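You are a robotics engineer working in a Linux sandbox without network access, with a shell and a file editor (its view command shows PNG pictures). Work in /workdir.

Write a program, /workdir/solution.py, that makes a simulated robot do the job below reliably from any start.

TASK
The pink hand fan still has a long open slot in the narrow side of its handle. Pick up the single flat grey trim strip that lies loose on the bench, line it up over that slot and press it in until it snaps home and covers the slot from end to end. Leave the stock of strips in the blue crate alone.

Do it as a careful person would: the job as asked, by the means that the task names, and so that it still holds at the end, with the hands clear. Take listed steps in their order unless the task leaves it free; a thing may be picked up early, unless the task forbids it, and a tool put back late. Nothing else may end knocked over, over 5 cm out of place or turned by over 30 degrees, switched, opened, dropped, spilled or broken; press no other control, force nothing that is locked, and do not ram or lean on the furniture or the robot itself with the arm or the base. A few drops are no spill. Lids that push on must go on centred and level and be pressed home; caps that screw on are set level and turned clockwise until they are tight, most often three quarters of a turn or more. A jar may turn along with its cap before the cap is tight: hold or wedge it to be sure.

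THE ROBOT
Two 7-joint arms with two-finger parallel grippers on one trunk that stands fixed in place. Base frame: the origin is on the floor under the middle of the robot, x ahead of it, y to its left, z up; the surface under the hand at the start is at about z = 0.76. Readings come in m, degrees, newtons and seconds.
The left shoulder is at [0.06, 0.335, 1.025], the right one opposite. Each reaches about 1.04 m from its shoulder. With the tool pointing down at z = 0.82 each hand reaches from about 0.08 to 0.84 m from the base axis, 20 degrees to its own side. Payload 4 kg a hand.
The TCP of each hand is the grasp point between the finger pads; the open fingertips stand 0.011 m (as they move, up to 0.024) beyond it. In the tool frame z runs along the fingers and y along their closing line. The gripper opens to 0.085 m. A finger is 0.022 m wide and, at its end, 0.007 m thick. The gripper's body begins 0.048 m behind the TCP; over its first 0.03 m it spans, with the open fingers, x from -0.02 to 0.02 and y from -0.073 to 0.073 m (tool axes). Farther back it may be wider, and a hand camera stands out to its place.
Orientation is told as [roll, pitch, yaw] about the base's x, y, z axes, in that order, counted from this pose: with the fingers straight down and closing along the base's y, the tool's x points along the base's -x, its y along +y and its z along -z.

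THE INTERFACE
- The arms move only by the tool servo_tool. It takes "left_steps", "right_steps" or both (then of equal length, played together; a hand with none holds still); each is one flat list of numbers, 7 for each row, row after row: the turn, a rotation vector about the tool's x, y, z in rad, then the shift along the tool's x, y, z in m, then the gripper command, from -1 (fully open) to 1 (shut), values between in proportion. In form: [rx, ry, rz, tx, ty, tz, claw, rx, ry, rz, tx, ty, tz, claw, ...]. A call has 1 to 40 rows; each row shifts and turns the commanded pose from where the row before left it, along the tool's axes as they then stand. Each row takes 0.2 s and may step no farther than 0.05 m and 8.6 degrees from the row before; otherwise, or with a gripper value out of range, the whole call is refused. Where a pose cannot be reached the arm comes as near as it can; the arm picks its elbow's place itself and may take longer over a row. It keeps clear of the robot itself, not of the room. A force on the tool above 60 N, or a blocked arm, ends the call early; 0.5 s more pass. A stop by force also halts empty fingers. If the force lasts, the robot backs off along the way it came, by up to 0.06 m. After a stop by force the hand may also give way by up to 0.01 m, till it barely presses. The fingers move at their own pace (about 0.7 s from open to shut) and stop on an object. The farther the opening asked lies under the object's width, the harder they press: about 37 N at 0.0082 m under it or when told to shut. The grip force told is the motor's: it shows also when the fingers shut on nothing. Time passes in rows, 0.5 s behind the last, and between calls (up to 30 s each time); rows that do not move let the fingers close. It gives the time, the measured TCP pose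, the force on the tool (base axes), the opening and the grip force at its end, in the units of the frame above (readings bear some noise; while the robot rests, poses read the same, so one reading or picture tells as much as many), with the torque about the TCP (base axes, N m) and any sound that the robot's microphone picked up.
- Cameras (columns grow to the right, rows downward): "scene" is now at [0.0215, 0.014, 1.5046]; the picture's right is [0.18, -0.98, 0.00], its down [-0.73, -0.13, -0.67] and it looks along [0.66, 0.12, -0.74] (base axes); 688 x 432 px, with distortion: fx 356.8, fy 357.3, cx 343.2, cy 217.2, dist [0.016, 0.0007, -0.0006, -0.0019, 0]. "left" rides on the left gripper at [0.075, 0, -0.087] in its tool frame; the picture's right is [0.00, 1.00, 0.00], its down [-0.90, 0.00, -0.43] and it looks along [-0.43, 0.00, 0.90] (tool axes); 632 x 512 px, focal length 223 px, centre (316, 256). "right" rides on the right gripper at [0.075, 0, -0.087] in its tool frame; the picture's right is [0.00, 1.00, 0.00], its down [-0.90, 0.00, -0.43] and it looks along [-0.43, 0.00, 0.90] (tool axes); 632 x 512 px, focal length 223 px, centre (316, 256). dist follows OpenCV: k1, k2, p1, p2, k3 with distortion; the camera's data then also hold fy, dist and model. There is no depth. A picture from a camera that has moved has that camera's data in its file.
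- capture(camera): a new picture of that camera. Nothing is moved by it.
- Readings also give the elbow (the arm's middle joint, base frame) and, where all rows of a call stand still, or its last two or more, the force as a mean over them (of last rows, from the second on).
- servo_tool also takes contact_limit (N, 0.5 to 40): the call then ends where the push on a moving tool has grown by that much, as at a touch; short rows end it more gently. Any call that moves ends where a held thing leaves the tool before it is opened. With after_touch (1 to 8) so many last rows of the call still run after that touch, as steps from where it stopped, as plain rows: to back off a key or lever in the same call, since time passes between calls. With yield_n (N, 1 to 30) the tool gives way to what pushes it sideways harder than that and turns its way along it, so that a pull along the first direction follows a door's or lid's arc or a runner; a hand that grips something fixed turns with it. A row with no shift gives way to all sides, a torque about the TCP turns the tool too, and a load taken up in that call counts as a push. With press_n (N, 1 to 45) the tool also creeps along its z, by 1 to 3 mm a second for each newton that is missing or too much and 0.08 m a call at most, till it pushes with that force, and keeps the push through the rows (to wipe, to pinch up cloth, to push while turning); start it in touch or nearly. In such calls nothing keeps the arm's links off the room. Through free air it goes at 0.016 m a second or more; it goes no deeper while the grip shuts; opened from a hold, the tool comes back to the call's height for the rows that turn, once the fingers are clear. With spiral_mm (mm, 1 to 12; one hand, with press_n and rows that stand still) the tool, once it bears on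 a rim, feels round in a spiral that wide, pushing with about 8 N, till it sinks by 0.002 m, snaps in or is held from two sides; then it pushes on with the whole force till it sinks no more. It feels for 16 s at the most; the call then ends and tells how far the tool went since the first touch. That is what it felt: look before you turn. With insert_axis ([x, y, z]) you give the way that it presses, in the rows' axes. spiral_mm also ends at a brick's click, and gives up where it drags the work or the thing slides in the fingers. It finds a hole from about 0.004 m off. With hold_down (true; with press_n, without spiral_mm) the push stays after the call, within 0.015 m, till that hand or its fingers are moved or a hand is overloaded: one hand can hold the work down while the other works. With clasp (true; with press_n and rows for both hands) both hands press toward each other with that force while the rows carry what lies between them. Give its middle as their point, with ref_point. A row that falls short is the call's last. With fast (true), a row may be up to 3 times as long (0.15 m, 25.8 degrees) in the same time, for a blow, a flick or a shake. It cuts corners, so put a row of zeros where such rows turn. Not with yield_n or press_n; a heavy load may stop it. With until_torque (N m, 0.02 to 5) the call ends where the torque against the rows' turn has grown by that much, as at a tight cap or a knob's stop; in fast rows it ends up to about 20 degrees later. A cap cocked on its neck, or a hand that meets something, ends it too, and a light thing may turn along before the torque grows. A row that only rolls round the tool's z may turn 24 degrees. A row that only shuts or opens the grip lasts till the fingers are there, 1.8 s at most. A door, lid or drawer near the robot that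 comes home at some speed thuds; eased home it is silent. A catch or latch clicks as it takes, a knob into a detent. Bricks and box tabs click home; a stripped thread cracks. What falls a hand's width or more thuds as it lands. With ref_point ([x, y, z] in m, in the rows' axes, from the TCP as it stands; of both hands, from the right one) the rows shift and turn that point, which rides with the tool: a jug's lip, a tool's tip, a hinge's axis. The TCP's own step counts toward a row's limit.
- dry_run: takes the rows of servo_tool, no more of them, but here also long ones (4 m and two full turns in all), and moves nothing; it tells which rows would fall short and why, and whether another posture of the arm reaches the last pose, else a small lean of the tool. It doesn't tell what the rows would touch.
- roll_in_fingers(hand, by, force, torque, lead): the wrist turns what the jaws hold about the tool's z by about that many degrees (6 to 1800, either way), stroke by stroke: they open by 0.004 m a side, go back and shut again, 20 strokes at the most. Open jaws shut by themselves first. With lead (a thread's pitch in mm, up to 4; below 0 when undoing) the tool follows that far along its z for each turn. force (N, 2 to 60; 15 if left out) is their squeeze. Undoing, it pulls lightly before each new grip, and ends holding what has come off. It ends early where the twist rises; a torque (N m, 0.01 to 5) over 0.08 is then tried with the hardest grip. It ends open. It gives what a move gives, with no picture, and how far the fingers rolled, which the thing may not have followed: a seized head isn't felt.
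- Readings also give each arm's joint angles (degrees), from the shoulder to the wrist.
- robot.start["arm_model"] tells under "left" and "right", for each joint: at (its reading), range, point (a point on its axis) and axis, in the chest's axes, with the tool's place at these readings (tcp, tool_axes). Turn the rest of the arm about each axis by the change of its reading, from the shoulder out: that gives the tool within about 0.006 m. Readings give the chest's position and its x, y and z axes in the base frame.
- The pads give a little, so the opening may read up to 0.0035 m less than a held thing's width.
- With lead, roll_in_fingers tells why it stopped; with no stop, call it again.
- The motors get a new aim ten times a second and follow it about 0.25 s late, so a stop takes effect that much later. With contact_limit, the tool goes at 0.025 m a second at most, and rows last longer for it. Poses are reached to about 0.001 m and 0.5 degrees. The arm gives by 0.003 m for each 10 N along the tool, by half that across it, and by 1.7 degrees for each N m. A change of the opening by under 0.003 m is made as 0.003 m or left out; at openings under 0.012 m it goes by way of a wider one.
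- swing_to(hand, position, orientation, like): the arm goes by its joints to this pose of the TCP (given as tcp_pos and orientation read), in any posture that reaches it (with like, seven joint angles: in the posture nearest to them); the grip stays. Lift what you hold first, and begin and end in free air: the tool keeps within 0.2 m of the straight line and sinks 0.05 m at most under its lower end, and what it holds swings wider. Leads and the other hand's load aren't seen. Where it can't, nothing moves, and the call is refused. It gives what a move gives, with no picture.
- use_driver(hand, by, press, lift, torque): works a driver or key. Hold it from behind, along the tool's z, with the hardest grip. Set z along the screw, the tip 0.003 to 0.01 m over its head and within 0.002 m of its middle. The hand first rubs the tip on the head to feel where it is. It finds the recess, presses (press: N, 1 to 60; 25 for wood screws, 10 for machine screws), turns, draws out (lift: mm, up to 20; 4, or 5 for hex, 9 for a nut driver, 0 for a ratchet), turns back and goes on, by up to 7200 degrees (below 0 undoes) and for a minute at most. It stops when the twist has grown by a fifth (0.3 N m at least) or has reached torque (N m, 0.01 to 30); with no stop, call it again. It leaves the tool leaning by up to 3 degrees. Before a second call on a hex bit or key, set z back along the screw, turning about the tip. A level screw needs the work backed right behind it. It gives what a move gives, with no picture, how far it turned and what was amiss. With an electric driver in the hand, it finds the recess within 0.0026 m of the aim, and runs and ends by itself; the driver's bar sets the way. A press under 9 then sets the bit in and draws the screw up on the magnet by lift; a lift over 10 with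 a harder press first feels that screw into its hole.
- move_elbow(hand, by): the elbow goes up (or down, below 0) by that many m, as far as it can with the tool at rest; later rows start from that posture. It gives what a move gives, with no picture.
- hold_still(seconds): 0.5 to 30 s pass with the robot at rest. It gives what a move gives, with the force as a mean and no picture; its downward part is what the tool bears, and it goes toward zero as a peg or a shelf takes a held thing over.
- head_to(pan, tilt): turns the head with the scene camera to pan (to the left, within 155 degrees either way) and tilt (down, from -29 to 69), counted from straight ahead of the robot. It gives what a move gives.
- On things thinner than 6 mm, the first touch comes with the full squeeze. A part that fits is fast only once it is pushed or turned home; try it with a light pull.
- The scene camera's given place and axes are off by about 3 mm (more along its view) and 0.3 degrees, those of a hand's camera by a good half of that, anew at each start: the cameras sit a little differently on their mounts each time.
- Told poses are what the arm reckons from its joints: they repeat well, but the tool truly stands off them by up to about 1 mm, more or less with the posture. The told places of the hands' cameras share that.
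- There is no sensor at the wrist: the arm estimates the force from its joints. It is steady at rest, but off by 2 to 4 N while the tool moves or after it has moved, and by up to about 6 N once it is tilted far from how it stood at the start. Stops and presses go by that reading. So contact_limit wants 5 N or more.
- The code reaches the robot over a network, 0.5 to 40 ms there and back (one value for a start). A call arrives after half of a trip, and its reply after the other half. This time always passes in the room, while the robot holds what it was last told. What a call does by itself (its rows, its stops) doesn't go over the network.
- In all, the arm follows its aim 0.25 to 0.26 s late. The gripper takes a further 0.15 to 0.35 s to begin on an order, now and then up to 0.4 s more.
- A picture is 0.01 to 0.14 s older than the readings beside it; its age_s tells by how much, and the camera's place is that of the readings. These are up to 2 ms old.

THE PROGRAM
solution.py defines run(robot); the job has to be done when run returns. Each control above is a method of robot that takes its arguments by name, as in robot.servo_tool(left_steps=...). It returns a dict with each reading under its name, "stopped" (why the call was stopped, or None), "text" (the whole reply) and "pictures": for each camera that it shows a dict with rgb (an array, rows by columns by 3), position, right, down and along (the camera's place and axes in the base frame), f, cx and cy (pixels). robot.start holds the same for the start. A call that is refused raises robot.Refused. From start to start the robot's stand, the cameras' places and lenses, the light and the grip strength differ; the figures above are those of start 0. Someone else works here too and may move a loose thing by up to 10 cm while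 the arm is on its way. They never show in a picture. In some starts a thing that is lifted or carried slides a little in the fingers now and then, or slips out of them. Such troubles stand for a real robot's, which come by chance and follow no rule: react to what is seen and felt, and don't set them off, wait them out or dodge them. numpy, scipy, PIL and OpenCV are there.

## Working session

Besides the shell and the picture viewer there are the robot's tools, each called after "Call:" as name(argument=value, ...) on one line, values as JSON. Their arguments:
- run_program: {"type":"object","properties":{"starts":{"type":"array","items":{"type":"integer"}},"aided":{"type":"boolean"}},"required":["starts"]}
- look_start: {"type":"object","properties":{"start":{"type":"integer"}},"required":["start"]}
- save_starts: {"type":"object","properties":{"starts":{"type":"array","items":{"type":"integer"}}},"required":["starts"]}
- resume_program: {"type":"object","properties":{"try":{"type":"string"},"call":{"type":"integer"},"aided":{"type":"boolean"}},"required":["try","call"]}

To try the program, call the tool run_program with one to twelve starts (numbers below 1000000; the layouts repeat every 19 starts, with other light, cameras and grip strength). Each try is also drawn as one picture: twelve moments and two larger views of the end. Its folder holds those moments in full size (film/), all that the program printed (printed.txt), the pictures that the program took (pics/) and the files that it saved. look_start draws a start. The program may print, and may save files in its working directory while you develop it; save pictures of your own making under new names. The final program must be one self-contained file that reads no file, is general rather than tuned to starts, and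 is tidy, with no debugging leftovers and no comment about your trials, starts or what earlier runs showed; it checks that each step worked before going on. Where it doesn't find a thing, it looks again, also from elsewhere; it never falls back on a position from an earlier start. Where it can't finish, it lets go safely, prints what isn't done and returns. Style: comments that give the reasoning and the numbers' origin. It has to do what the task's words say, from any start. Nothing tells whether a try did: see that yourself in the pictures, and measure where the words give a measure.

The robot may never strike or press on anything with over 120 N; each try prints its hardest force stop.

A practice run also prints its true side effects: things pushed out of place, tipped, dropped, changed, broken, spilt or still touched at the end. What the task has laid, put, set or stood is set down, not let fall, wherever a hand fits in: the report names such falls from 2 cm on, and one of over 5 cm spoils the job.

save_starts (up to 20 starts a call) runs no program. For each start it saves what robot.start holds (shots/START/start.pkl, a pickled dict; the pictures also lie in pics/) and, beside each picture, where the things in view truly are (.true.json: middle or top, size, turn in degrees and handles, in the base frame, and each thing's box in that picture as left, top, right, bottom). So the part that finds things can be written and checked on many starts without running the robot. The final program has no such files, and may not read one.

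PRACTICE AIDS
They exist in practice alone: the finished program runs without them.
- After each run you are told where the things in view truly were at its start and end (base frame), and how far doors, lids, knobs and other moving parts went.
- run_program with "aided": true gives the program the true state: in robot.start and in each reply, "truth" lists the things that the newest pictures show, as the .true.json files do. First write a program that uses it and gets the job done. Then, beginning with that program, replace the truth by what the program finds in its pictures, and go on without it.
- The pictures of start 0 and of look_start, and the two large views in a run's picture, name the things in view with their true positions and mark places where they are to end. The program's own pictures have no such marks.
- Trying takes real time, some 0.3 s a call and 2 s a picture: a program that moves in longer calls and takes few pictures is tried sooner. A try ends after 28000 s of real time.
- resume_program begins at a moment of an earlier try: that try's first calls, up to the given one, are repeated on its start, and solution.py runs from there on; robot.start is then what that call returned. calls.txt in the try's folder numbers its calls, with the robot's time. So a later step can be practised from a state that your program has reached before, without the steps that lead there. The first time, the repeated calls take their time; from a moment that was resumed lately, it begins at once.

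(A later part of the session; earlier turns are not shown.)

Call:
run_program(starts=[0,1,2,5,10,12,31,36,83086,140090,50083,251091], aided=true)

```text
start 0: the program ran to its end; ended at 406 s after 237 calls; force stops 0; side effects: none; picture: runs/061_start0/film.png
truly, at the start (base frame, m): screwless hand fan middle [0.813, -0.079, 0.783], turned -18.0 degrees; trim strip middle [0.72, 0.05, 0.761], turned -90.0 degrees; charging cable middle [0.814, -0.17, 0.763]; red work block middle [0.85, -0.3, 0.775], turned -88.0 degrees
truly, at the end (base frame, m): screwless hand fan middle [0.81, -0.083, 0.783], turned -14.0 degrees
truly, parts that move: fan head turns from 0 (shut) to 80 (open) degrees: 0 at the start, 0 to 0.3 on the way, 0.3 at the end; fan button slides from 0 (shut) to 1 (open) mm: -0 at the start, -0 to -0 on the way, -0 at the end; driver bit turns from 0 (shut) to 360 (open) degrees: -0 at the start, -0 to -0 on the way, -0 at the end
DROP [ 0.7  3.9  3.3 -0.2 -1.8]
Looking again: dropped on purpose
Looking again: the fingers missed the strip
Looking again: the fingers missed the strip
Looking again: the fingers missed the strip
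lay down False [0.63   0.09   0.7697]
DROP [ 2.8  3.7  5.  -1.6  2.3]
Looking again: dropped on purpose
Looking again: the fingers missed the strip
Looking again: the fingers missed the strip
lay down False [0.63   0.09   0.7696]
Done: the strip has snapped home and covers the slot.

start 1: the program ran to its end; ended at 114 s after 68 calls; force stops 0; side effects: none; picture: runs/061_start1/film.png
truly, at the start (base frame, m): screwless hand fan middle [0.713, -0.079, 0.783], turned -18.0 degrees; charging cable middle [0.714, -0.17, 0.763]; trim strip middle [0.62, 0.05, 0.761], turned -90.0 degrees; red work block middle [0.75, -0.3, 0.775], turned -88.0 degrees; small screwdriver middle [0.791, -0.375, 0.764], turned -78.0 degrees; fan head middle [0.797, -0.106, 0.788], turned to 0.0 degrees (shut 0.0, open 80.0); driver bit middle [0.653, -0.511, 0.777], turned to -0.0 degrees (shut 0.0, open 360.0); charging plug middle [0.81, -0.171, 0.765], turned -91.0 degrees
truly, at the end (base frame, m): screwless hand fan middle [0.713, -0.079, 0.783], turned -18.0 degrees; driver bit middle [0.653, -0.511, 0.777], turned to -0.0 degrees (shut 0.0, open 360.0)
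truly, parts that move: fan head turns from 0 (shut) to 80 (open) degrees: 0 at the start, 0 to 0 on the way, 0 at the end; driver bit turns from 0 (shut) to 360 (open) degrees: -0 at the start, -0 to -0 on the way, -0 at the end; fan button slides from 0 (shut) to 1 (open) mm: -0 at the start, -0 to -0 on the way, -0 at the end
DROP [-0.1 -2.2  4.8 -2.1  2.3]
Looking again: dropped on purpose
Looking again: the fingers missed the strip
Done: the strip has snapped home and covers the slot.

start 2: the program ran to its end; ended at 136 s after 84 calls; force stops 0; side effects: none; picture: runs/061_start2/film.png
truly, at the start (base frame, m): screwless hand fan middle [0.763, -0.079, 0.783], turned -18.0 degrees; charging cable middle [0.764, -0.17, 0.763]; trim strip middle [0.67, 0.05, 0.761], turned -90.0 degrees; red work block middle [0.8, -0.3, 0.775], turned -88.0 degrees; fan head middle [0.847, -0.106, 0.788], turned to 0.0 degrees (shut 0.0, open 80.0); charging plug middle [0.86, -0.171, 0.765], turned -91.0 degrees; driver bit middle [0.703, -0.511, 0.777], turned to -0.0 degrees (shut 0.0, open 360.0)
truly, at the end (base frame, m): screwless hand fan middle [0.763, -0.078, 0.783], turned -18.0 degrees; driver bit middle [0.703, -0.511, 0.777], turned to -0.0 degrees (shut 0.0, open 360.0); small screw middle [0.708, -0.357, 0.761], turned 30.0 degrees
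truly, parts that move: fan head turns from 0 (shut) to 80 (open) degrees: 0 at the start, 0 to 0.8 on the way, 0.8 at the end; driver bit turns from 0 (shut) to 360 (open) degrees: -0 at the start, -0 to -0 on the way, -0 at the end; fan button slides from 0 (shut) to 1 (open) mm: -0 at the start, -0 to -0 on the way, -0 at the end
DROP [ 7.5 -2.2  6.6  1.1 -1. ]
Looking again: dropped on purpose
Looking again: the fingers missed the strip
Done: the strip has snapped home and covers the slot.

start 5: the program ran to its end; ended at 181 s after 111 calls; force stops 0; side effects: none; picture: runs/061_start5/film.png
truly, at the start (base frame, m): screwless hand fan middle [0.763, -0.079, 0.783], turned -18.0 degrees; trim strip middle [0.67, 0.05, 0.761], turned -90.0 degrees; charging cable middle [0.764, -0.17, 0.763]; red work block middle [0.8, -0.3, 0.775], turned -88.0 degrees; driver bit middle [0.703, -0.511, 0.777], turned to -0.0 degrees (shut 0.0, open 360.0); small screwdriver middle [0.841, -0.375, 0.764], turned -78.0 degrees
truly, at the end (base frame, m): screwless hand fan middle [0.764, -0.078, 0.783], turned -18.0 degrees; driver bit middle [0.703, -0.511, 0.777], turned to -0.0 degrees (shut 0.0, open 360.0); small screw middle [0.708, -0.357, 0.761], turned 30.0 degrees
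truly, parts that move: driver bit turns from 0 (shut) to 360 (open) degrees: -0 at the start, -0 to -0 on the way, -0 at the end; fan head turns from 0 (shut) to 80 (open) degrees: 0 at the start, 0 to 0 on the way, 0 at the end; fan button slides from 0 (shut) to 1 (open) mm: -0 at the start, -0 to -0 on the way, -0 at the end
DROP [-7.8 -3.6  3.2  2.3 -2. ]
Looking again: dropped on purpose
Looking again: the strip did not snap in
Looking again: stopped in row 3 (left hand): the held thing left the tool; the commanded pose is now the measured one
Done: the strip has snapped home and covers the slot.

start 10: the program ran to its end; ended at 140 s after 88 calls; force stops 0; side effects: none; picture: runs/061_start10/film.png
truly, at the start (base frame, m): screwless hand fan middle [0.713, -0.079, 0.783], turned -18.0 degrees; trim strip middle [0.62, 0.05, 0.761], turned -90.0 degrees
truly, at the end (base frame, m): screwless hand fan middle [0.713, -0.079, 0.783], turned -19.0 degrees; driver bit middle [0.653, -0.511, 0.777], turned to -0.0 degrees (shut 0.0, open 360.0); small screw middle [0.658, -0.357, 0.761], turned 30.0 degrees
truly, parts that move: driver bit turns from 0 (shut) to 360 (open) degrees: -0 at the start, -0 to -0 on the way, -0 at the end; fan head turns from 0 (shut) to 80 (open) degrees: 0 at the start, 0 to 0 on the way, 0 at the end; fan button slides from 0 (shut) to 1 (open) mm: -0 at the start, -0 to -0 on the way, -0 at the end
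DROP [-1.4  3.4  5.1  1.2  0.1]
Looking again: dropped on purpose
Looking again: the fingers missed the strip
Looking again: the fingers missed the strip
Done: the strip has snapped home and covers the slot.

start 12: the program ran to its end; ended at 282 s after 180 calls; force stops 0; side effects: none; picture: runs/061_start12/film.png
truly, at the start (base frame, m): screwless hand fan middle [0.813, -0.079, 0.783], turned -18.0 degrees; trim strip middle [0.72, 0.05, 0.761], turned -90.0 degrees; charging cable middle [0.814, -0.17, 0.763]
truly, at the end (base frame, m): screwless hand fan middle [0.815, -0.075, 0.783], turned -20.0 degrees
truly, parts that move: fan head turns from 0 (shut) to 80 (open) degrees: 0 at the start, 0 to 0.1 on the way, 0.1 at the end; fan button slides from 0 (shut) to 1 (open) mm: -0 at the start, -0 to -0 on the way, -0 at the end; driver bit turns from 0 (shut) to 360 (open) degrees: -0 at the start, -0 to -0 on the way, -0 at the end
DROP [-2.9 -2.1  4.8 -1.6  1.2]
Looking again: dropped on purpose
Looking again: stopped in row 2 (left hand): the held thing left the tool; the commanded pose is now the measured one
DROP [-7.  -2.8  6.   0.9 -1.9]
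Looking again: dropped on purpose
Looking again: the strip did not snap in
Looking again: the fingers missed the strip
Looking again: the fingers missed the strip
Done: the strip has snapped home and covers the slot.

start 31: the program ran to its end; ended at 250 s after 137 calls; force stops 0; side effects: none; picture: runs/061_start31/film.png
truly, at the start (base frame, m): screwless hand fan middle [0.813, -0.079, 0.783], turned -18.0 degrees; trim strip middle [0.72, 0.05, 0.761], turned -90.0 degrees
truly, at the end (base frame, m): screwless hand fan middle [0.813, -0.079, 0.783], turned -18.0 degrees
truly, parts that move: fan head turns from 0 (shut) to 80 (open) degrees: 0 at the start, 0 to 0 on the way, 0 at the end; fan button slides from 0 (shut) to 1 (open) mm: -0 at the start, -0 to -0 on the way, -0 at the end; driver bit turns from 0 (shut) to 360 (open) degrees: -0 at the start, -0 to -0 on the way, -0 at the end
DROP [ 0.7  1.5  3.2  1.3 -1.4]
Looking again: stopped in row 7 (left hand): the held thing left the tool; the commanded pose is now the measured one
lay down True [0.61   0.09   0.7695]
DROP [ 2.2  2.7  3.4 -1.3 -1. ]
Looking again: stopped in row 14 (left hand): the held thing left the tool; the commanded pose is now the measured one
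lay down True [0.61   0.09   0.7692]
Done: the strip has snapped home and covers the slot.

start 36: the program ran to its end; ended at 219 s after 131 calls; force stops 0; side effects: none; picture: runs/061_start36/film.png
truly, at the start (base frame, m): screwless hand fan middle [0.763, -0.079, 0.783], turned -18.0 degrees; trim strip middle [0.67, 0.05, 0.761], turned -90.0 degrees; driver bit middle [0.703, -0.511, 0.777], turned to -0.0 degrees (shut 0.0, open 360.0); red work block middle [0.8, -0.3, 0.775], turned -88.0 degrees; small screwdriver middle [0.841, -0.375, 0.764], turned -78.0 degrees; charging cable middle [0.764, -0.17, 0.763]; charging plug middle [0.86, -0.171, 0.765], turned -91.0 degrees; fan head middle [0.847, -0.106, 0.788], turned to 0.0 degrees (shut 0.0, open 80.0); electric screwdriver middle [0.714, -0.648, 0.779], turned -85.0 degrees; start lever middle [0.743, -0.647, 0.779], turned to -0.0 degrees (shut 0.0, open 6.0)
truly, at the end (base frame, m): screwless hand fan middle [0.764, -0.079, 0.783], turned -18.0 degrees; driver bit middle [0.703, -0.511, 0.777], turned to -0.0 degrees (shut 0.0, open 360.0); small screw middle [0.708, -0.357, 0.761], turned 30.0 degrees
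truly, parts that move: driver bit turns from 0 (shut) to 360 (open) degrees: -0 at the start, -0 to -0 on the way, -0 at the end; fan head turns from 0 (shut) to 80 (open) degrees: 0 at the start, 0 to 0.2 on the way, 0.2 at the end; start lever turns from 0 (shut) to 6 (open) degrees: -0 at the start, -0 to -0 on the way, -0 at the end; fan button slides from 0 (shut) to 1 (open) mm: -0 at the start, -0 to -0 on the way, -0 at the end
DROP [ 3.7 -2.3  5.8  2.2  0. ]
Looking again: dropped on purpose
Looking again: the strip did not snap in
Looking again: the fingers missed the strip
Looking again: the fingers missed the strip
Done: the strip has snapped home and covers the slot.

start 83086: the program ran to its end; ended at 107 s after 67 calls; force stops 0; side effects: none; picture: runs/061_start83086/film.png
truly, at the start (base frame, m): screwless hand fan middle [0.763, -0.078, 0.783], turned -18.0 degrees; trim strip middle [0.67, 0.05, 0.761], turned -90.0 degrees
truly, at the end (base frame, m): screwless hand fan middle [0.763, -0.079, 0.783], turned -18.0 degrees; driver bit middle [0.703, -0.511, 0.777], turned to -0.0 degrees (shut 0.0, open 360.0); small screw middle [0.708, -0.357, 0.761], turned 30.0 degrees
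truly, parts that move: driver bit turns from 0 (shut) to 360 (open) degrees: -0 at the start, -0 to -0 on the way, -0 at the end; fan head turns from 0 (shut) to 80 (open) degrees: 0 at the start, 0 to 0.1 on the way, 0.1 at the end; fan button slides from 0 (shut) to 1 (open) mm: -0 at the start, -0 to -0 on the way, -0 at the end
DROP [-7.2 -2.1  4.5  1.8 -0.7]
Looking again: dropped on purpose
Done: the strip has snapped home and covers the slot.

start 140090: the program ran to its end; ended at 257 s after 163 calls; force stops 0; side effects: none; picture: runs/061_start140090/film.png
truly, at the start (base frame, m): screwless hand fan middle [0.813, -0.079, 0.783], turned -18.0 degrees; trim strip middle [0.72, 0.05, 0.761], turned -90.0 degrees
truly, at the end (base frame, m): screwless hand fan middle [0.813, -0.077, 0.783], turned -19.0 degrees
truly, parts that move: fan head turns from 0 (shut) to 80 (open) degrees: 0 at the start, 0 to 0.1 on the way, 0.1 at the end; fan button slides from 0 (shut) to 1 (open) mm: -0 at the start, -0 to -0 on the way, -0 at the end; driver bit turns from 0 (shut) to 360 (open) degrees: -0 at the start, -0 to -0 on the way, -0 at the end
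DROP [ 4.6 -1.6  7.  -0.9  1.8]
Looking again: dropped on purpose
Looking again: the strip lies askew on the slot
Looking again: the strip is no longer where it lay
Looking again: the fingers missed the strip
Looking again: the fingers missed the strip
Looking again: the fingers missed the strip
Not done: the strip is not pressed into the slot, because no hand gets hold of the strip, which lies loose on the fan

start 50083: the program ran to its end; ended at 107 s after 67 calls; force stops 0; side effects: none; picture: runs/061_start50083/film.png
truly, at the start (base frame, m): screwless hand fan middle [0.763, -0.079, 0.783], turned -18.0 degrees; trim strip middle [0.67, 0.05, 0.761], turned -90.0 degrees; charging cable middle [0.764, -0.17, 0.763]; red work block middle [0.8, -0.3, 0.775], turned -88.0 degrees; fan head middle [0.847, -0.106, 0.788], turned to 0.0 degrees (shut 0.0, open 80.0); charging plug middle [0.86, -0.171, 0.765], turned -91.0 degrees; driver bit middle [0.703, -0.511, 0.777], turned to -0.0 degrees (shut 0.0, open 360.0)
truly, at the end (base frame, m): screwless hand fan middle [0.763, -0.078, 0.783], turned -18.0 degrees; driver bit middle [0.703, -0.511, 0.777], turned to -0.0 degrees (shut 0.0, open 360.0)
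truly, parts that move: fan head turns from 0 (shut) to 80 (open) degrees: 0 at the start, 0 to 0 on the way, 0 at the end; driver bit turns from 0 (shut) to 360 (open) degrees: -0 at the start, -0 to -0 on the way, -0 at the end; fan button slides from 0 (shut) to 1 (open) mm: -0 at the start, -0 to -0 on the way, -0 at the end
DROP [-7.1 -3.2  5.6 -2.5  0.4]
Looking again: dropped on purpose
Done: the strip has snapped home and covers the slot.

start 251091: the program ran to its end; ended at 311 s after 181 calls; force stops 0; side effects: none; picture: runs/061_start251091/film.png
truly, at the start (base frame, m): screwless hand fan middle [0.813, -0.078, 0.783], turned -18.0 degrees; charging cable middle [0.814, -0.17, 0.763]; red work block middle [0.85, -0.3, 0.775], turned -87.0 degrees; driver bit middle [0.753, -0.511, 0.777], turned to -0.0 degrees (shut 0.0, open 360.0); trim strip middle [0.72, 0.05, 0.761], turned -90.0 degrees; small screwdriver middle [0.891, -0.374, 0.764], turned -78.0 degrees; fan head middle [0.897, -0.106, 0.788], turned to 0.0 degrees (shut 0.0, open 80.0)
truly, at the end (base frame, m): screwless hand fan middle [0.813, -0.078, 0.783], turned -18.0 degrees
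truly, parts that move: driver bit turns from 0 (shut) to 360 (open) degrees: -0 at the start, -0 to -0 on the way, -0 at the end; fan head turns from 0 (shut) to 80 (open) degrees: 0 at the start, 0 to 0 on the way, 0 at the end; fan button slides from 0 (shut) to 1 (open) mm: -0 at the start, -0 to -0 on the way, -0 at the end
DROP [ 6.9 -2.9  6.4  0.5  2.8]
Looking again: stopped in row 1 (left hand): the held thing left the tool; the commanded pose is now the measured one
Looking again: the fan has been moved
lay down True [0.61   0.09   0.7703]
Looking again: stopped in row 25 (left hand): the held thing left the tool; the commanded pose is now the measured one
lay down False [0.59   0.13   0.7707]
DROP [-2.6  2.5  4.   0.   2.1]
Looking again: stopped in row 7 (left hand): the held thing left the tool; the commanded pose is now the measured one
Looking again: stopped in row 10 (left hand): the held thing left the tool; the commanded pose is now the measured one
Done: the strip has snapped home and covers the slot.
```

```bash
cd /workdir && ls runs | tail -30 && cat runs/061_start140090/log.txt | head -150
```

```text
057_start32
057_start33
057_start35
057_start37
058_start140090
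058_start18088
058_start251091
058_start29089
058_start362092
058_start473093
058_start584094
058_start695095
058_start706096
058_start7087
058_start817097
058_start928098
059_start251091
060_start251091
061_start0
061_start1
061_start10
061_start12
061_start140090
061_start2
061_start251091
061_start31
061_start36
061_start5
061_start50083
061_start83086
      J 1 [0.3972, 0.4096, 1.0548] [-0.1, 0.1, 80.0] [-24.9, 6.3, -12.7, 98.5, 1.3, 75.4, 112.0] [0.0979, 0.3538, 1.443] 
      J 2 [0.3978, 0.4091, 1.0547] [0.0, 0.0, 79.9] [-24.8, 6.3, -12.8, 98.4, 1.4, 75.4, 111.9] [0.0991, 0.3541, 1.4431] 
 [4] picture | TRUE d fan [0.813, -0.079, 0.783] -18.0 3 [0.76, 0.806]
      J 5 [0.7569, -0.0431, 0.8857] [0.2, 32.0, 151.6] [29.6, 53.5, 3.8, 60.3, -5.9, 34.3, 4.1] [0.357, 0.168, 1.2751] 
 [6] picture | TRUE d fan [0.813, -0.079, 0.783] -18.0 3 [0.76, 0.806] | TRUE strip [0.72, 0.05, 0.761] -90.0 0 [0.76, 0.762]
  fan? 0.82 [ 0.801  -0.07    0.8024] -19.999999999999993
    fit 120 red 0.97 [-0.77  0.09 -1.38  0.75 -0.   -0.   -0.05]
      J 7 [0.669, 0.0727, 0.8865] [-0.2, 32.0, 156.7] [24.5, 38.1, 2.7, 92.9, -6.1, 17.1, 5.8] [0.2991, 0.2271, 1.3559] 
 [8] picture | TRUE d fan [0.813, -0.079, 0.783] -18.0 3 [0.76, 0.806] | TRUE strip [0.72, 0.05, 0.761] -90.0 0 [0.76, 0.762]
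  flat? 0.84 [0.722 0.054 0.762] 91.99999999999999
    fit 132 grey 1.0 [-0.5  -0.02 -2.01 -1.91  0.02 -0.01  0.16]
    cutout [  0. 199.]
found flat [0.722  0.0535 0.76  ] [-89.9108  -0.0184   0.0103] slot [ 0.8044 -0.0717  0.801 ] [-17.9961   3.1953  -0.0448]
hold left [-0. 32.  0.]
      J 9 [0.7214, 0.058, 0.849] [0.0, 31.9, 90.1] [-2.8, 67.8, -39.0, 45.9, 4.9, 64.4, 76.3] [0.4469, 0.3557, 1.188] 
 [10] picture | TRUE d fan [0.813, -0.079, 0.783] -18.0 3 [0.76, 0.806] | TRUE strip [0.72, 0.05, 0.761] -90.0 0 [0.76, 0.762]
  flat? 0.87 [0.723  0.0515 0.762 ] 91.99999999999999
    fit 132 grey 1.0 [-0.2  -0.02 -1.83 -1.91  0.01 -0.    0.17]
    cutout [  0. 205.]
  fan? 0.7 [ 0.8064 -0.0717  0.8024] -19.999999999999993
    fit 120 red 0.98 [ 1.54 -0.23 -0.95  1.91 -0.01  0.02 -0.11]
      J 11 [0.7214, 0.0579, 0.849] [0.0, 31.9, 90.1] [-2.8, 67.8, -39.0, 45.9, 4.9, 64.4, 76.3] [0.4469, 0.3557, 1.188] 
      J 12 [0.7227, 0.0541, 0.7985] [0.1, 32.0, 90.0] [-2.5, 71.7, -38.4, 46.9, 5.4, 60.0, 78.0] [0.4579, 0.354, 1.161] 
 [13] picture | TRUE d fan [0.813, -0.079, 0.783] -18.0 3 [0.76, 0.806] | TRUE strip [0.72, 0.05, 0.761] -90.0 0 [0.76, 0.762]
  flat? 0.79 [0.7226 0.0508 0.762 ] 91.99999999999999
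    fit 132 grey 1.0 [ 0.02  0.09 -1.17 -1.94 -0.24  0.01  0.08]
    cutout [  0. 185.]
    ring 0.104
      J 14 [0.7226, 0.054, 0.7971] [0.0, 32.4, 90.1] [-2.8, 71.9, -38.7, 47.1, 5.2, 59.7, 78.4] [0.458, 0.357, 1.159] 
      J 15 [0.7228, 0.0539, 0.7856] [0.0, 32.4, 90.0] [-2.9, 72.8, -38.5, 47.4, 5.3, 58.7, 78.9] [0.46, 0.357, 1.153] 
  stopped: stopped in row 17 (left hand): the force on the tool changed by as much as was asked; the commanded  [0.7228 0.0503 0.7594]
      J 16 [0.7228, 0.054, 0.7856] [0.0, 32.4, 90.0] [-2.9, 72.8, -38.5, 47.4, 5.3, 58.7, 78.9] [0.46, 0.357, 1.153] 
  stopped: stopped in row 5 (left hand): the force on the tool changed by as much as was asked; the commanded p [0.7228 0.0504 0.7594]
      J 17 [0.7228, 0.054, 0.7857] [0.0, 32.4, 90.1] [-2.8, 72.8, -38.5, 47.4, 5.3, 58.7, 78.9] [0.46, 0.357, 1.153] 
      J 18 [0.723, 0.0541, 0.786] [-0.1, 32.4, 90.0] [-2.9, 72.8, -38.5, 47.4, 5.3, 58.7, 78.9] [0.46, 0.357, 1.153] 
  pinched 0.0143 21.1 bench 0.7594420350431826
      J 19 [0.723, 0.0541, 0.786] [0.0, 32.4, 90.0] [-2.9, 72.8, -38.5, 47.4, 5.3, 58.7, 78.9] [0.46, 0.357, 1.153] 
      J 20 [0.7228, 0.0542, 0.7956] [-0.1, 32.4, 90.0] [-2.9, 71.9, -38.6, 47.4, 5.1, 59.4, 78.5] [0.458, 0.357, 1.1588] 
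DROP [ 4.6 -1.6  7.  -0.9  1.8]
      J 21 [0.7228, 0.0538, 0.8515] [-0.1, 32.4, 90.0] [-2.5, 67.9, -38.9, 45.3, 4.4, 64.5, 76.4] [0.4481, 0.3541, 1.1868] 
      J 22 [0.8035, -0.072, 0.8338] [-2.3, 35.0, 159.9] [34.5, 64.7, 8.6, 47.2, 3.3, 34.6, -15.9] [0.3771, 0.119, 1.203] 
      J 23 [0.8035, -0.0721, 0.8338] [-2.3, 35.0, 159.9] [34.5, 64.7, 8.7, 47.2, 3.3, 34.6, -16.0] [0.3771, 0.119, 1.203] 
      J 24 [0.8035, -0.0721, 0.8339] [-2.3, 35.0, 159.9] [34.5, 64.7, 8.7, 47.2, 3.3, 34.6, -16.0] [0.3771, 0.119, 1.203] 
Looking again: dropped on purpose
      J 25 [0.3971, 0.4072, 1.0531] [0.0, 0.1, 80.1] [-29.4, 6.6, -18.3, 98.6, 2.1, 75.2, 110.5] [0.098, 0.358, 1.4431] 
  unwind [-29.4   6.6 -18.3  98.6   2.1  75.2 110.5] [-24.9   6.3 -12.7  98.5   1.3  75.4 112. ]
      J 26 [0.7487, -0.0392, 0.8871] [-0.3, 32.2, 151.2] [28.7, 52.1, 1.4, 63.2, -2.2, 32.5, 2.1] [0.3539, 0.175, 1.283] 
 [27] picture | TRUE d fan [0.813, -0.079, 0.783] -18.0 3 [0.76, 0.806] | TRUE strip [0.805, -0.075, 0.804] -18.0 12 [0.798, 0.81]
  fan? 0.82 [ 0.8024 -0.0697  0.8024] -19.999999999999993
    fit 120 red 0.44 [-8.47  1.33 12.5  -0.41  0.02  0.    0.59]
    fit 152 grey 0.96 [ 2.6  -1.32 -0.24  2.05  0.   -0.    0.07]
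      J 28 [0.7526, -0.0436, 0.8849] [0.0, 31.7, 151.4] [28.8, 53.2, 1.4, 60.9, -2.3, 34.2, 1.9] [0.3582, 0.1719, 1.2771] 
 [29] picture | TRUE d fan [0.813, -0.079, 0.783] -18.0 3 [0.76, 0.806] | TRUE strip [0.805, -0.075, 0.804] -18.0 12 [0.798, 0.81]
  flat? 0.49 [ 0.9292 -0.0824  0.762 ] 164.0
    fit 132 grey 0.58 [ -5.87  -2.78 -12.89  -0.31   0.12   0.03  -1.56]
    cutout [0. 1.]
  flat? 0.48 [ 0.8077 -0.0689  0.762 ] 164.0
    fit 132 grey 0.29 [-2.66  3.91 -1.52 -1.72  0.01 -0.   -0.02]
    cutout [1. 2.]
  flat? 0.47 [ 0.8797 -0.2729  0.762 ] 0.0
    fit 132 grey 0.28 [ 0.04 -0.67  5.08 -0.37  0.08  0.04 -0.7 ]
    cutout [25. 66.]
  on fan? strip_t 0.75 [ 0.8074 -0.0718  0.8029] -17.951748795968612
    fit 132 bluish 1.0 [-0.52  0.13 -0.26  0.01  0.06  0.03  0.15]
    cutout [116.   0.]
found on the fan [ 0.8069 -0.0715  0.8028] [-17.9395   3.2614  -0.0887] slot [ 0.8044 -0.0718  0.8009] [-17.9517   3.2008  -0.1161]
      J 30 [0.7991, -0.0709, 0.8891] [0.4, 35.1, 162.2] [34.7, 60.2, 10.6, 46.9, -2.3, 38.9, -12.9] [0.3639, 0.126, 1.233] 
      J 31 [0.7999, -0.0699, 0.8437] [0.2, 35.6, 162.0] [34.9, 62.8, 10.8, 50.3, -2.2, 32.5, -13.5] [0.3712, 0.12, 1.216] 
      J 32 [0.7997, -0.0697, 0.843] [0.2, 35.6, 162.0] [34.9, 62.9, 10.8, 50.3, -2.1, 32.5, -13.5] [0.3712, 0.12, 1.216] 
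 [33] picture | TRUE d fan [0.813, -0.079, 0.783] -18.0 3 [0.76, 0.806] | TRUE strip [0.805, -0.075, 0.804] -18.0 12 [0.798, 0.81]
    fit 152 grey 0.96 [-0.31 -0.5  -0.11  0.06  0.04 -0.   -0.18]
  on fan? strip_t 0.79 [ 0.8079 -0.0722  0.8028] -17.89248123641028
    fit 132 bluish 0.99 [-0.95 -0.02 -0.69 -0.    0.06  0.04  0.15]
    cutout [149.   0.]
  covers (array([2.96, 1.2 , 1.31]), array([0.  , 0.06, 0.04]))
hold left [ 0. 32. -0.]
      J 34 [0.7992, -0.0694, 0.8505] [0.2, 35.6, 162.0] [34.9, 62.3, 10.8, 50.1, -2.1, 33.2, -13.4] [0.3692, 0.121, 1.2191] 
      J 35 [0.803, -0.0705, 0.891] [-0.2, 35.0, 162.3] [34.8, 60.9, 11.1, 45.0, -1.9, 40.4, -13.6] [0.366, 0.1241, 1.228] 
 [36] picture | TRUE d fan [0.813, -0.079, 0.783] -18.0 3 [0.76, 0.806] | TRUE strip [0.805, -0.075, 0.804] -18.0 12 [0.798, 0.81]
  on fan? strip_t 0.86 [ 0.8089 -0.0722  0.8028] -17.89248123641028
    fit 132 bluish 0.86 [-1.84  0.03  0.23  0.24  0.04  0.01 -0.1 ]
    cutout [191.   0.]
  fan? 0.81 [ 0.8019 -0.0702  0.8024] -19.999999999999993
    fit 120 red 0.32 [ 5.93 -0.33  5.03 -0.63  0.    0.    0.38]
  fan? 0.57 [ 0.9919 -0.1262  0.8024] 165.0
    fit 120 red 0.48 [ 5.34 -2.81  3.74  7.47 -0.04  0.02  1.07]
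      J 37 [0.803, -0.0705, 0.891] [-0.2, 35.0, 162.3] [34.8, 60.9, 11.1, 45.0, -1.9, 40.4, -13.6] [0.366, 0.1241, 1.228] 
      J 38 [0.8033, -0.0704, 0.8424] [0.4, 35.3, 162.6] [34.7, 63.7, 10.8, 48.4, -2.1, 33.8, -14.0] [0.374, 0.12, 1.2099] 
 [39] picture | TRUE d fan [0.813, -0.079, 0.783] -18.0 3 [0.76, 0.806] | TRUE strip [0.805, -0.075, 0.804] -18.0 12 [0.798, 0.81]
  on fan? strip_t 0.71 [ 0.8079 -0.0722  0.8028] -17.89248123641028
    fit 132 bluish 0.92 [-0.7  -0.05  0.51  0.05  0.06  0.04  0.23]
    cutout [103.   0.]
    ring 0.162
      J 40 [0.8313, -0.0799, 0.8301] [0.0, 35.4, 161.8] [33.2, 69.9, 10.4, 36.2, -2.3, 39.7, -13.0] [0.394, 0.1181, 1.1678] 
  landed [-0.75 -0.15 -0.71] -0.41
      J 41 [0.8322, -0.0792, 0.8302] [-0.1, 35.3, 162.3] [33.3, 70.2, 10.8, 35.7, -2.3, 40.1, -13.7] [0.3941, 0.1171, 1.1672] 
  landed [-0.15  0.88 -0.62] 0.09
      J 42 [0.832, -0.0803, 0.8302] [-0.1, 35.3, 162.3] [33.3, 70.2, 10.8, 35.6, -2.3, 40.2, -13.8] [0.394, 0.117, 1.166] 
  landed [-0.01 -0.23 -0.62] 0.09
      J 43 [0.8318, -0.0805, 0.8316] [0.5, 35.4, 162.6] [33.2, 69.9, 10.4, 36.0, -2.5, 39.8, -13.6] [0.394, 0.1178, 1.1679] 
  landed [-0.09 -0.7   0.79] 0.39
      J 44 [0.832, -0.0799, 0.8309] [0.0, 35.4, 161.8] [33.1, 70.0, 10.3, 36.0, -2.3, 39.7, -13.1] [0.3951, 0.1189, 1.168] 
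  landed [-0.08  0.07  0.09] -0.41
      J 45 [0.8319, -0.0801, 0.8308] [0.1, 35.4, 162.0] [33.1, 70.0, 10.3, 36.0, -2.3, 39.8, -13.2] [0.3951, 0.1189, 1.168] 
  pinched 0.0149 27.3 bench 0.7594420350431826
      J 46 [0.8319, -0.0801, 0.8307] [0.1, 35.4, 162.0] [33.1, 70.0, 10.3, 36.0, -2.3, 39.8, -13.2] [0.3951, 0.1189, 1.168] 
      J 47 [0.8323, -0.0801, 0.8405] [0.2, 35.4, 162.0] [33.0, 69.5, 10.3, 35.3, -2.3, 40.9, -13.1] [0.3939, 0.1198, 1.171] 
      J 48 [0.8286, -0.0805, 0.8326] [0.1, 35.4, 162.0] [33.4, 69.3, 10.4, 37.2, -2.2, 39.2, -13.4] [0.392, 0.118, 1.1728] 
  landed [ 0.18 -0.37  0.08] -0.19
      J 49 [0.8286, -0.0805, 0.8329] [0.3, 35.1, 162.4] [33.4, 69.5, 10.5, 36.5, -2.3, 40.1, -13.7] [0.3931, 0.118, 1.171] 
      J 50 [0.8284, -0.0802, 0.8448] [0.3, 35.1, 162.4] [33.3, 68.7, 10.4, 36.0, -2.3, 41.3, -13.6] [0.3912, 0.119, 1.1759] 
      J 51 [0.7985, -0.0698, 0.8412] [-0.2, 35.1, 162.0] [35.1, 63.2, 10.9, 49.7, -1.6, 33.4, -14.1] [0.371, 0.118, 1.2139] 
      J 52 [0.7985, -0.0698, 0.8412] [-0.2, 35.1, 162.0] [35.1, 63.2, 10.9, 49.7, -1.6, 33.4, -14.1] [0.371, 0.118, 1.2139] 
 [53] picture | TRUE d fan [0.813, -0.079, 0.783] -18.0 3 [0.76, 0.806] | TRUE strip [0.801, -0.076, 0.803] -16.0 170 [0.798, 0.807]
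    fit 152 grey 0.93 [ 0.16 -0.13 -0.17  0.02  0.02 -0.   -0.11]
  on fan? strip_t 0.73 [ 0.8021 -0.0724  0.8026] -14.8759635032744
    fit 132 bluish 0.75 [ 0.24 -0.21  1.85 -0.98 -0.09 -0.02  0.11]
    cutout [153.   0.]
  covers (array([-1.53, -0.82,  3.85]), array([ 2.04, -0.09, -0.02]))
Looking again: the strip lies askew on the slot
      J 54 [0.3973, 0.4099, 1.0524] [-0.1, 0.1, 80.0] [-26.8, 6.4, -14.7, 98.8, 1.5, 74.9, 111.8] [0.0981, 0.3551, 1.4431] 
  unwind [-26.8   6.4 -14.7  98.8   1.5  74.9 111.8] [-24.9   6.3 -12.7  98.5   1.3  75.4 112. ]
      J 55 [0.7491, -0.0426, 0.8864] [0.2, 32.0, 151.1] [29.9, 52.5, 4.0, 62.4, -6.6, 33.3, 5.1] [0.3523, 0.1682, 1.2811] 
 [56] picture | TRUE d fan [0.813, -0.079, 0.783] -18.0 3 [0.76, 0.806] | TRUE strip [0.801, -0.076, 0.803] -16.0 170 [0.798, 0.807]
  fan? 0.83 [ 0.8021 -0.0704  0.8024] -19.999999999999993
    fit 120 red 0.42 [-7.1   0.95 10.76  0.68  0.02 -0.    0.38]
    fit 152 grey 0.96 [ 2.4  -0.52 -0.03  2.05  0.02 -0.    0.03]
      J 57 [0.7456, -0.0422, 0.8852] [0.2, 32.0, 151.6] [30.3, 52.1, 4.4, 63.5, -6.6, 32.6, 4.4] [0.35, 0.167, 1.2828] 
 [58] picture | TRUE d fan [0.813, -0.079, 0.783] -18.0 3 [0.76, 0.806] | TRUE strip [0.801, -0.076, 0.803] -16.0 170 [0.798, 0.807]
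  flat? 0.51 [ 0.8796 -0.2726  0.762 ] 0.0
    fit 132 grey 0.3 [ 6.01 -2.53 -4.85  4.43 -0.09 -0.01 -0.13]
    cutout [ 0. 66.]
  flat? 0.48 [ 0.9306 -0.0836  0.762 ] 164.0
    fit 132 grey 0.55 [-5.61 -3.01 -9.97 -0.29  0.09  0.03 -1.49]
    cutout [0. 0.]
  flat? 0.45 [ 0.7986 -0.0776  0.762 ] 156.0
    fit 132 grey 0.05 [-2.94  1.54  2.18  1.31  0.    0.    0.43]
    cutout [0. 2.]
  on fan? strip_t 0.54 [ 0.8011 -0.0717  0.8027] -14.94215201069795
  on fan? strip_t 0.3 [ 0.8921 -0.0697  0.8027] -8.942152010697951
  on fan? strip_t 0.24 [ 0.7431 -0.1097  0.8027] -89.94215201069795
  on fan? strip_t 0.24 [ 0.7431 -0.1357  0.8027] -89.94215201069795
    fit 132 bluish 0.74 [ 0.02 -1.11  0.05  1.39  0.12 -0.04  0.5 ]
    cutout [128.   0.]
found on the fan [ 0.8038 -0.0728  0.8028] [-16.5456   3.3273  -0.232 ] slot [ 0.8041 -0.0717  0.8007] [-17.9422   3.2148  -0.1178]
      J 59 [0.7998, -0.0703, 0.8893] [-0.2, 35.3, 162.0] [36.2, 60.4, 14.5, 47.1, -6.2, 38.8, -11.2] [0.359, 0.118, 1.2308] 
      J 60 [0.7986, -0.0696, 0.8425] [-0.1, 35.4, 162.0] [36.3, 63.0, 14.1, 50.3, -6.3, 32.9, -11.5] [0.366, 0.1121, 1.2139] 
      J 61 [0.7984, -0.0696, 0.8426] [-0.2, 35.4, 162.0] [36.3, 63.0, 14.1, 50.3, -6.3, 33.0, -11.5] [0.366, 0.1121, 1.2139] 
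 [62] picture | TRUE d fan [0.813, -0.079, 0.783] -18.0 3 [0.76, 0.806] | TRUE strip [0.801, -0.076, 0.803] -16.0 170 [0.798, 0.807]
    fit 152 grey 0.96 [-0.05 -0.51 -0.06  0.1   0.02 -0.   -0.12]
```

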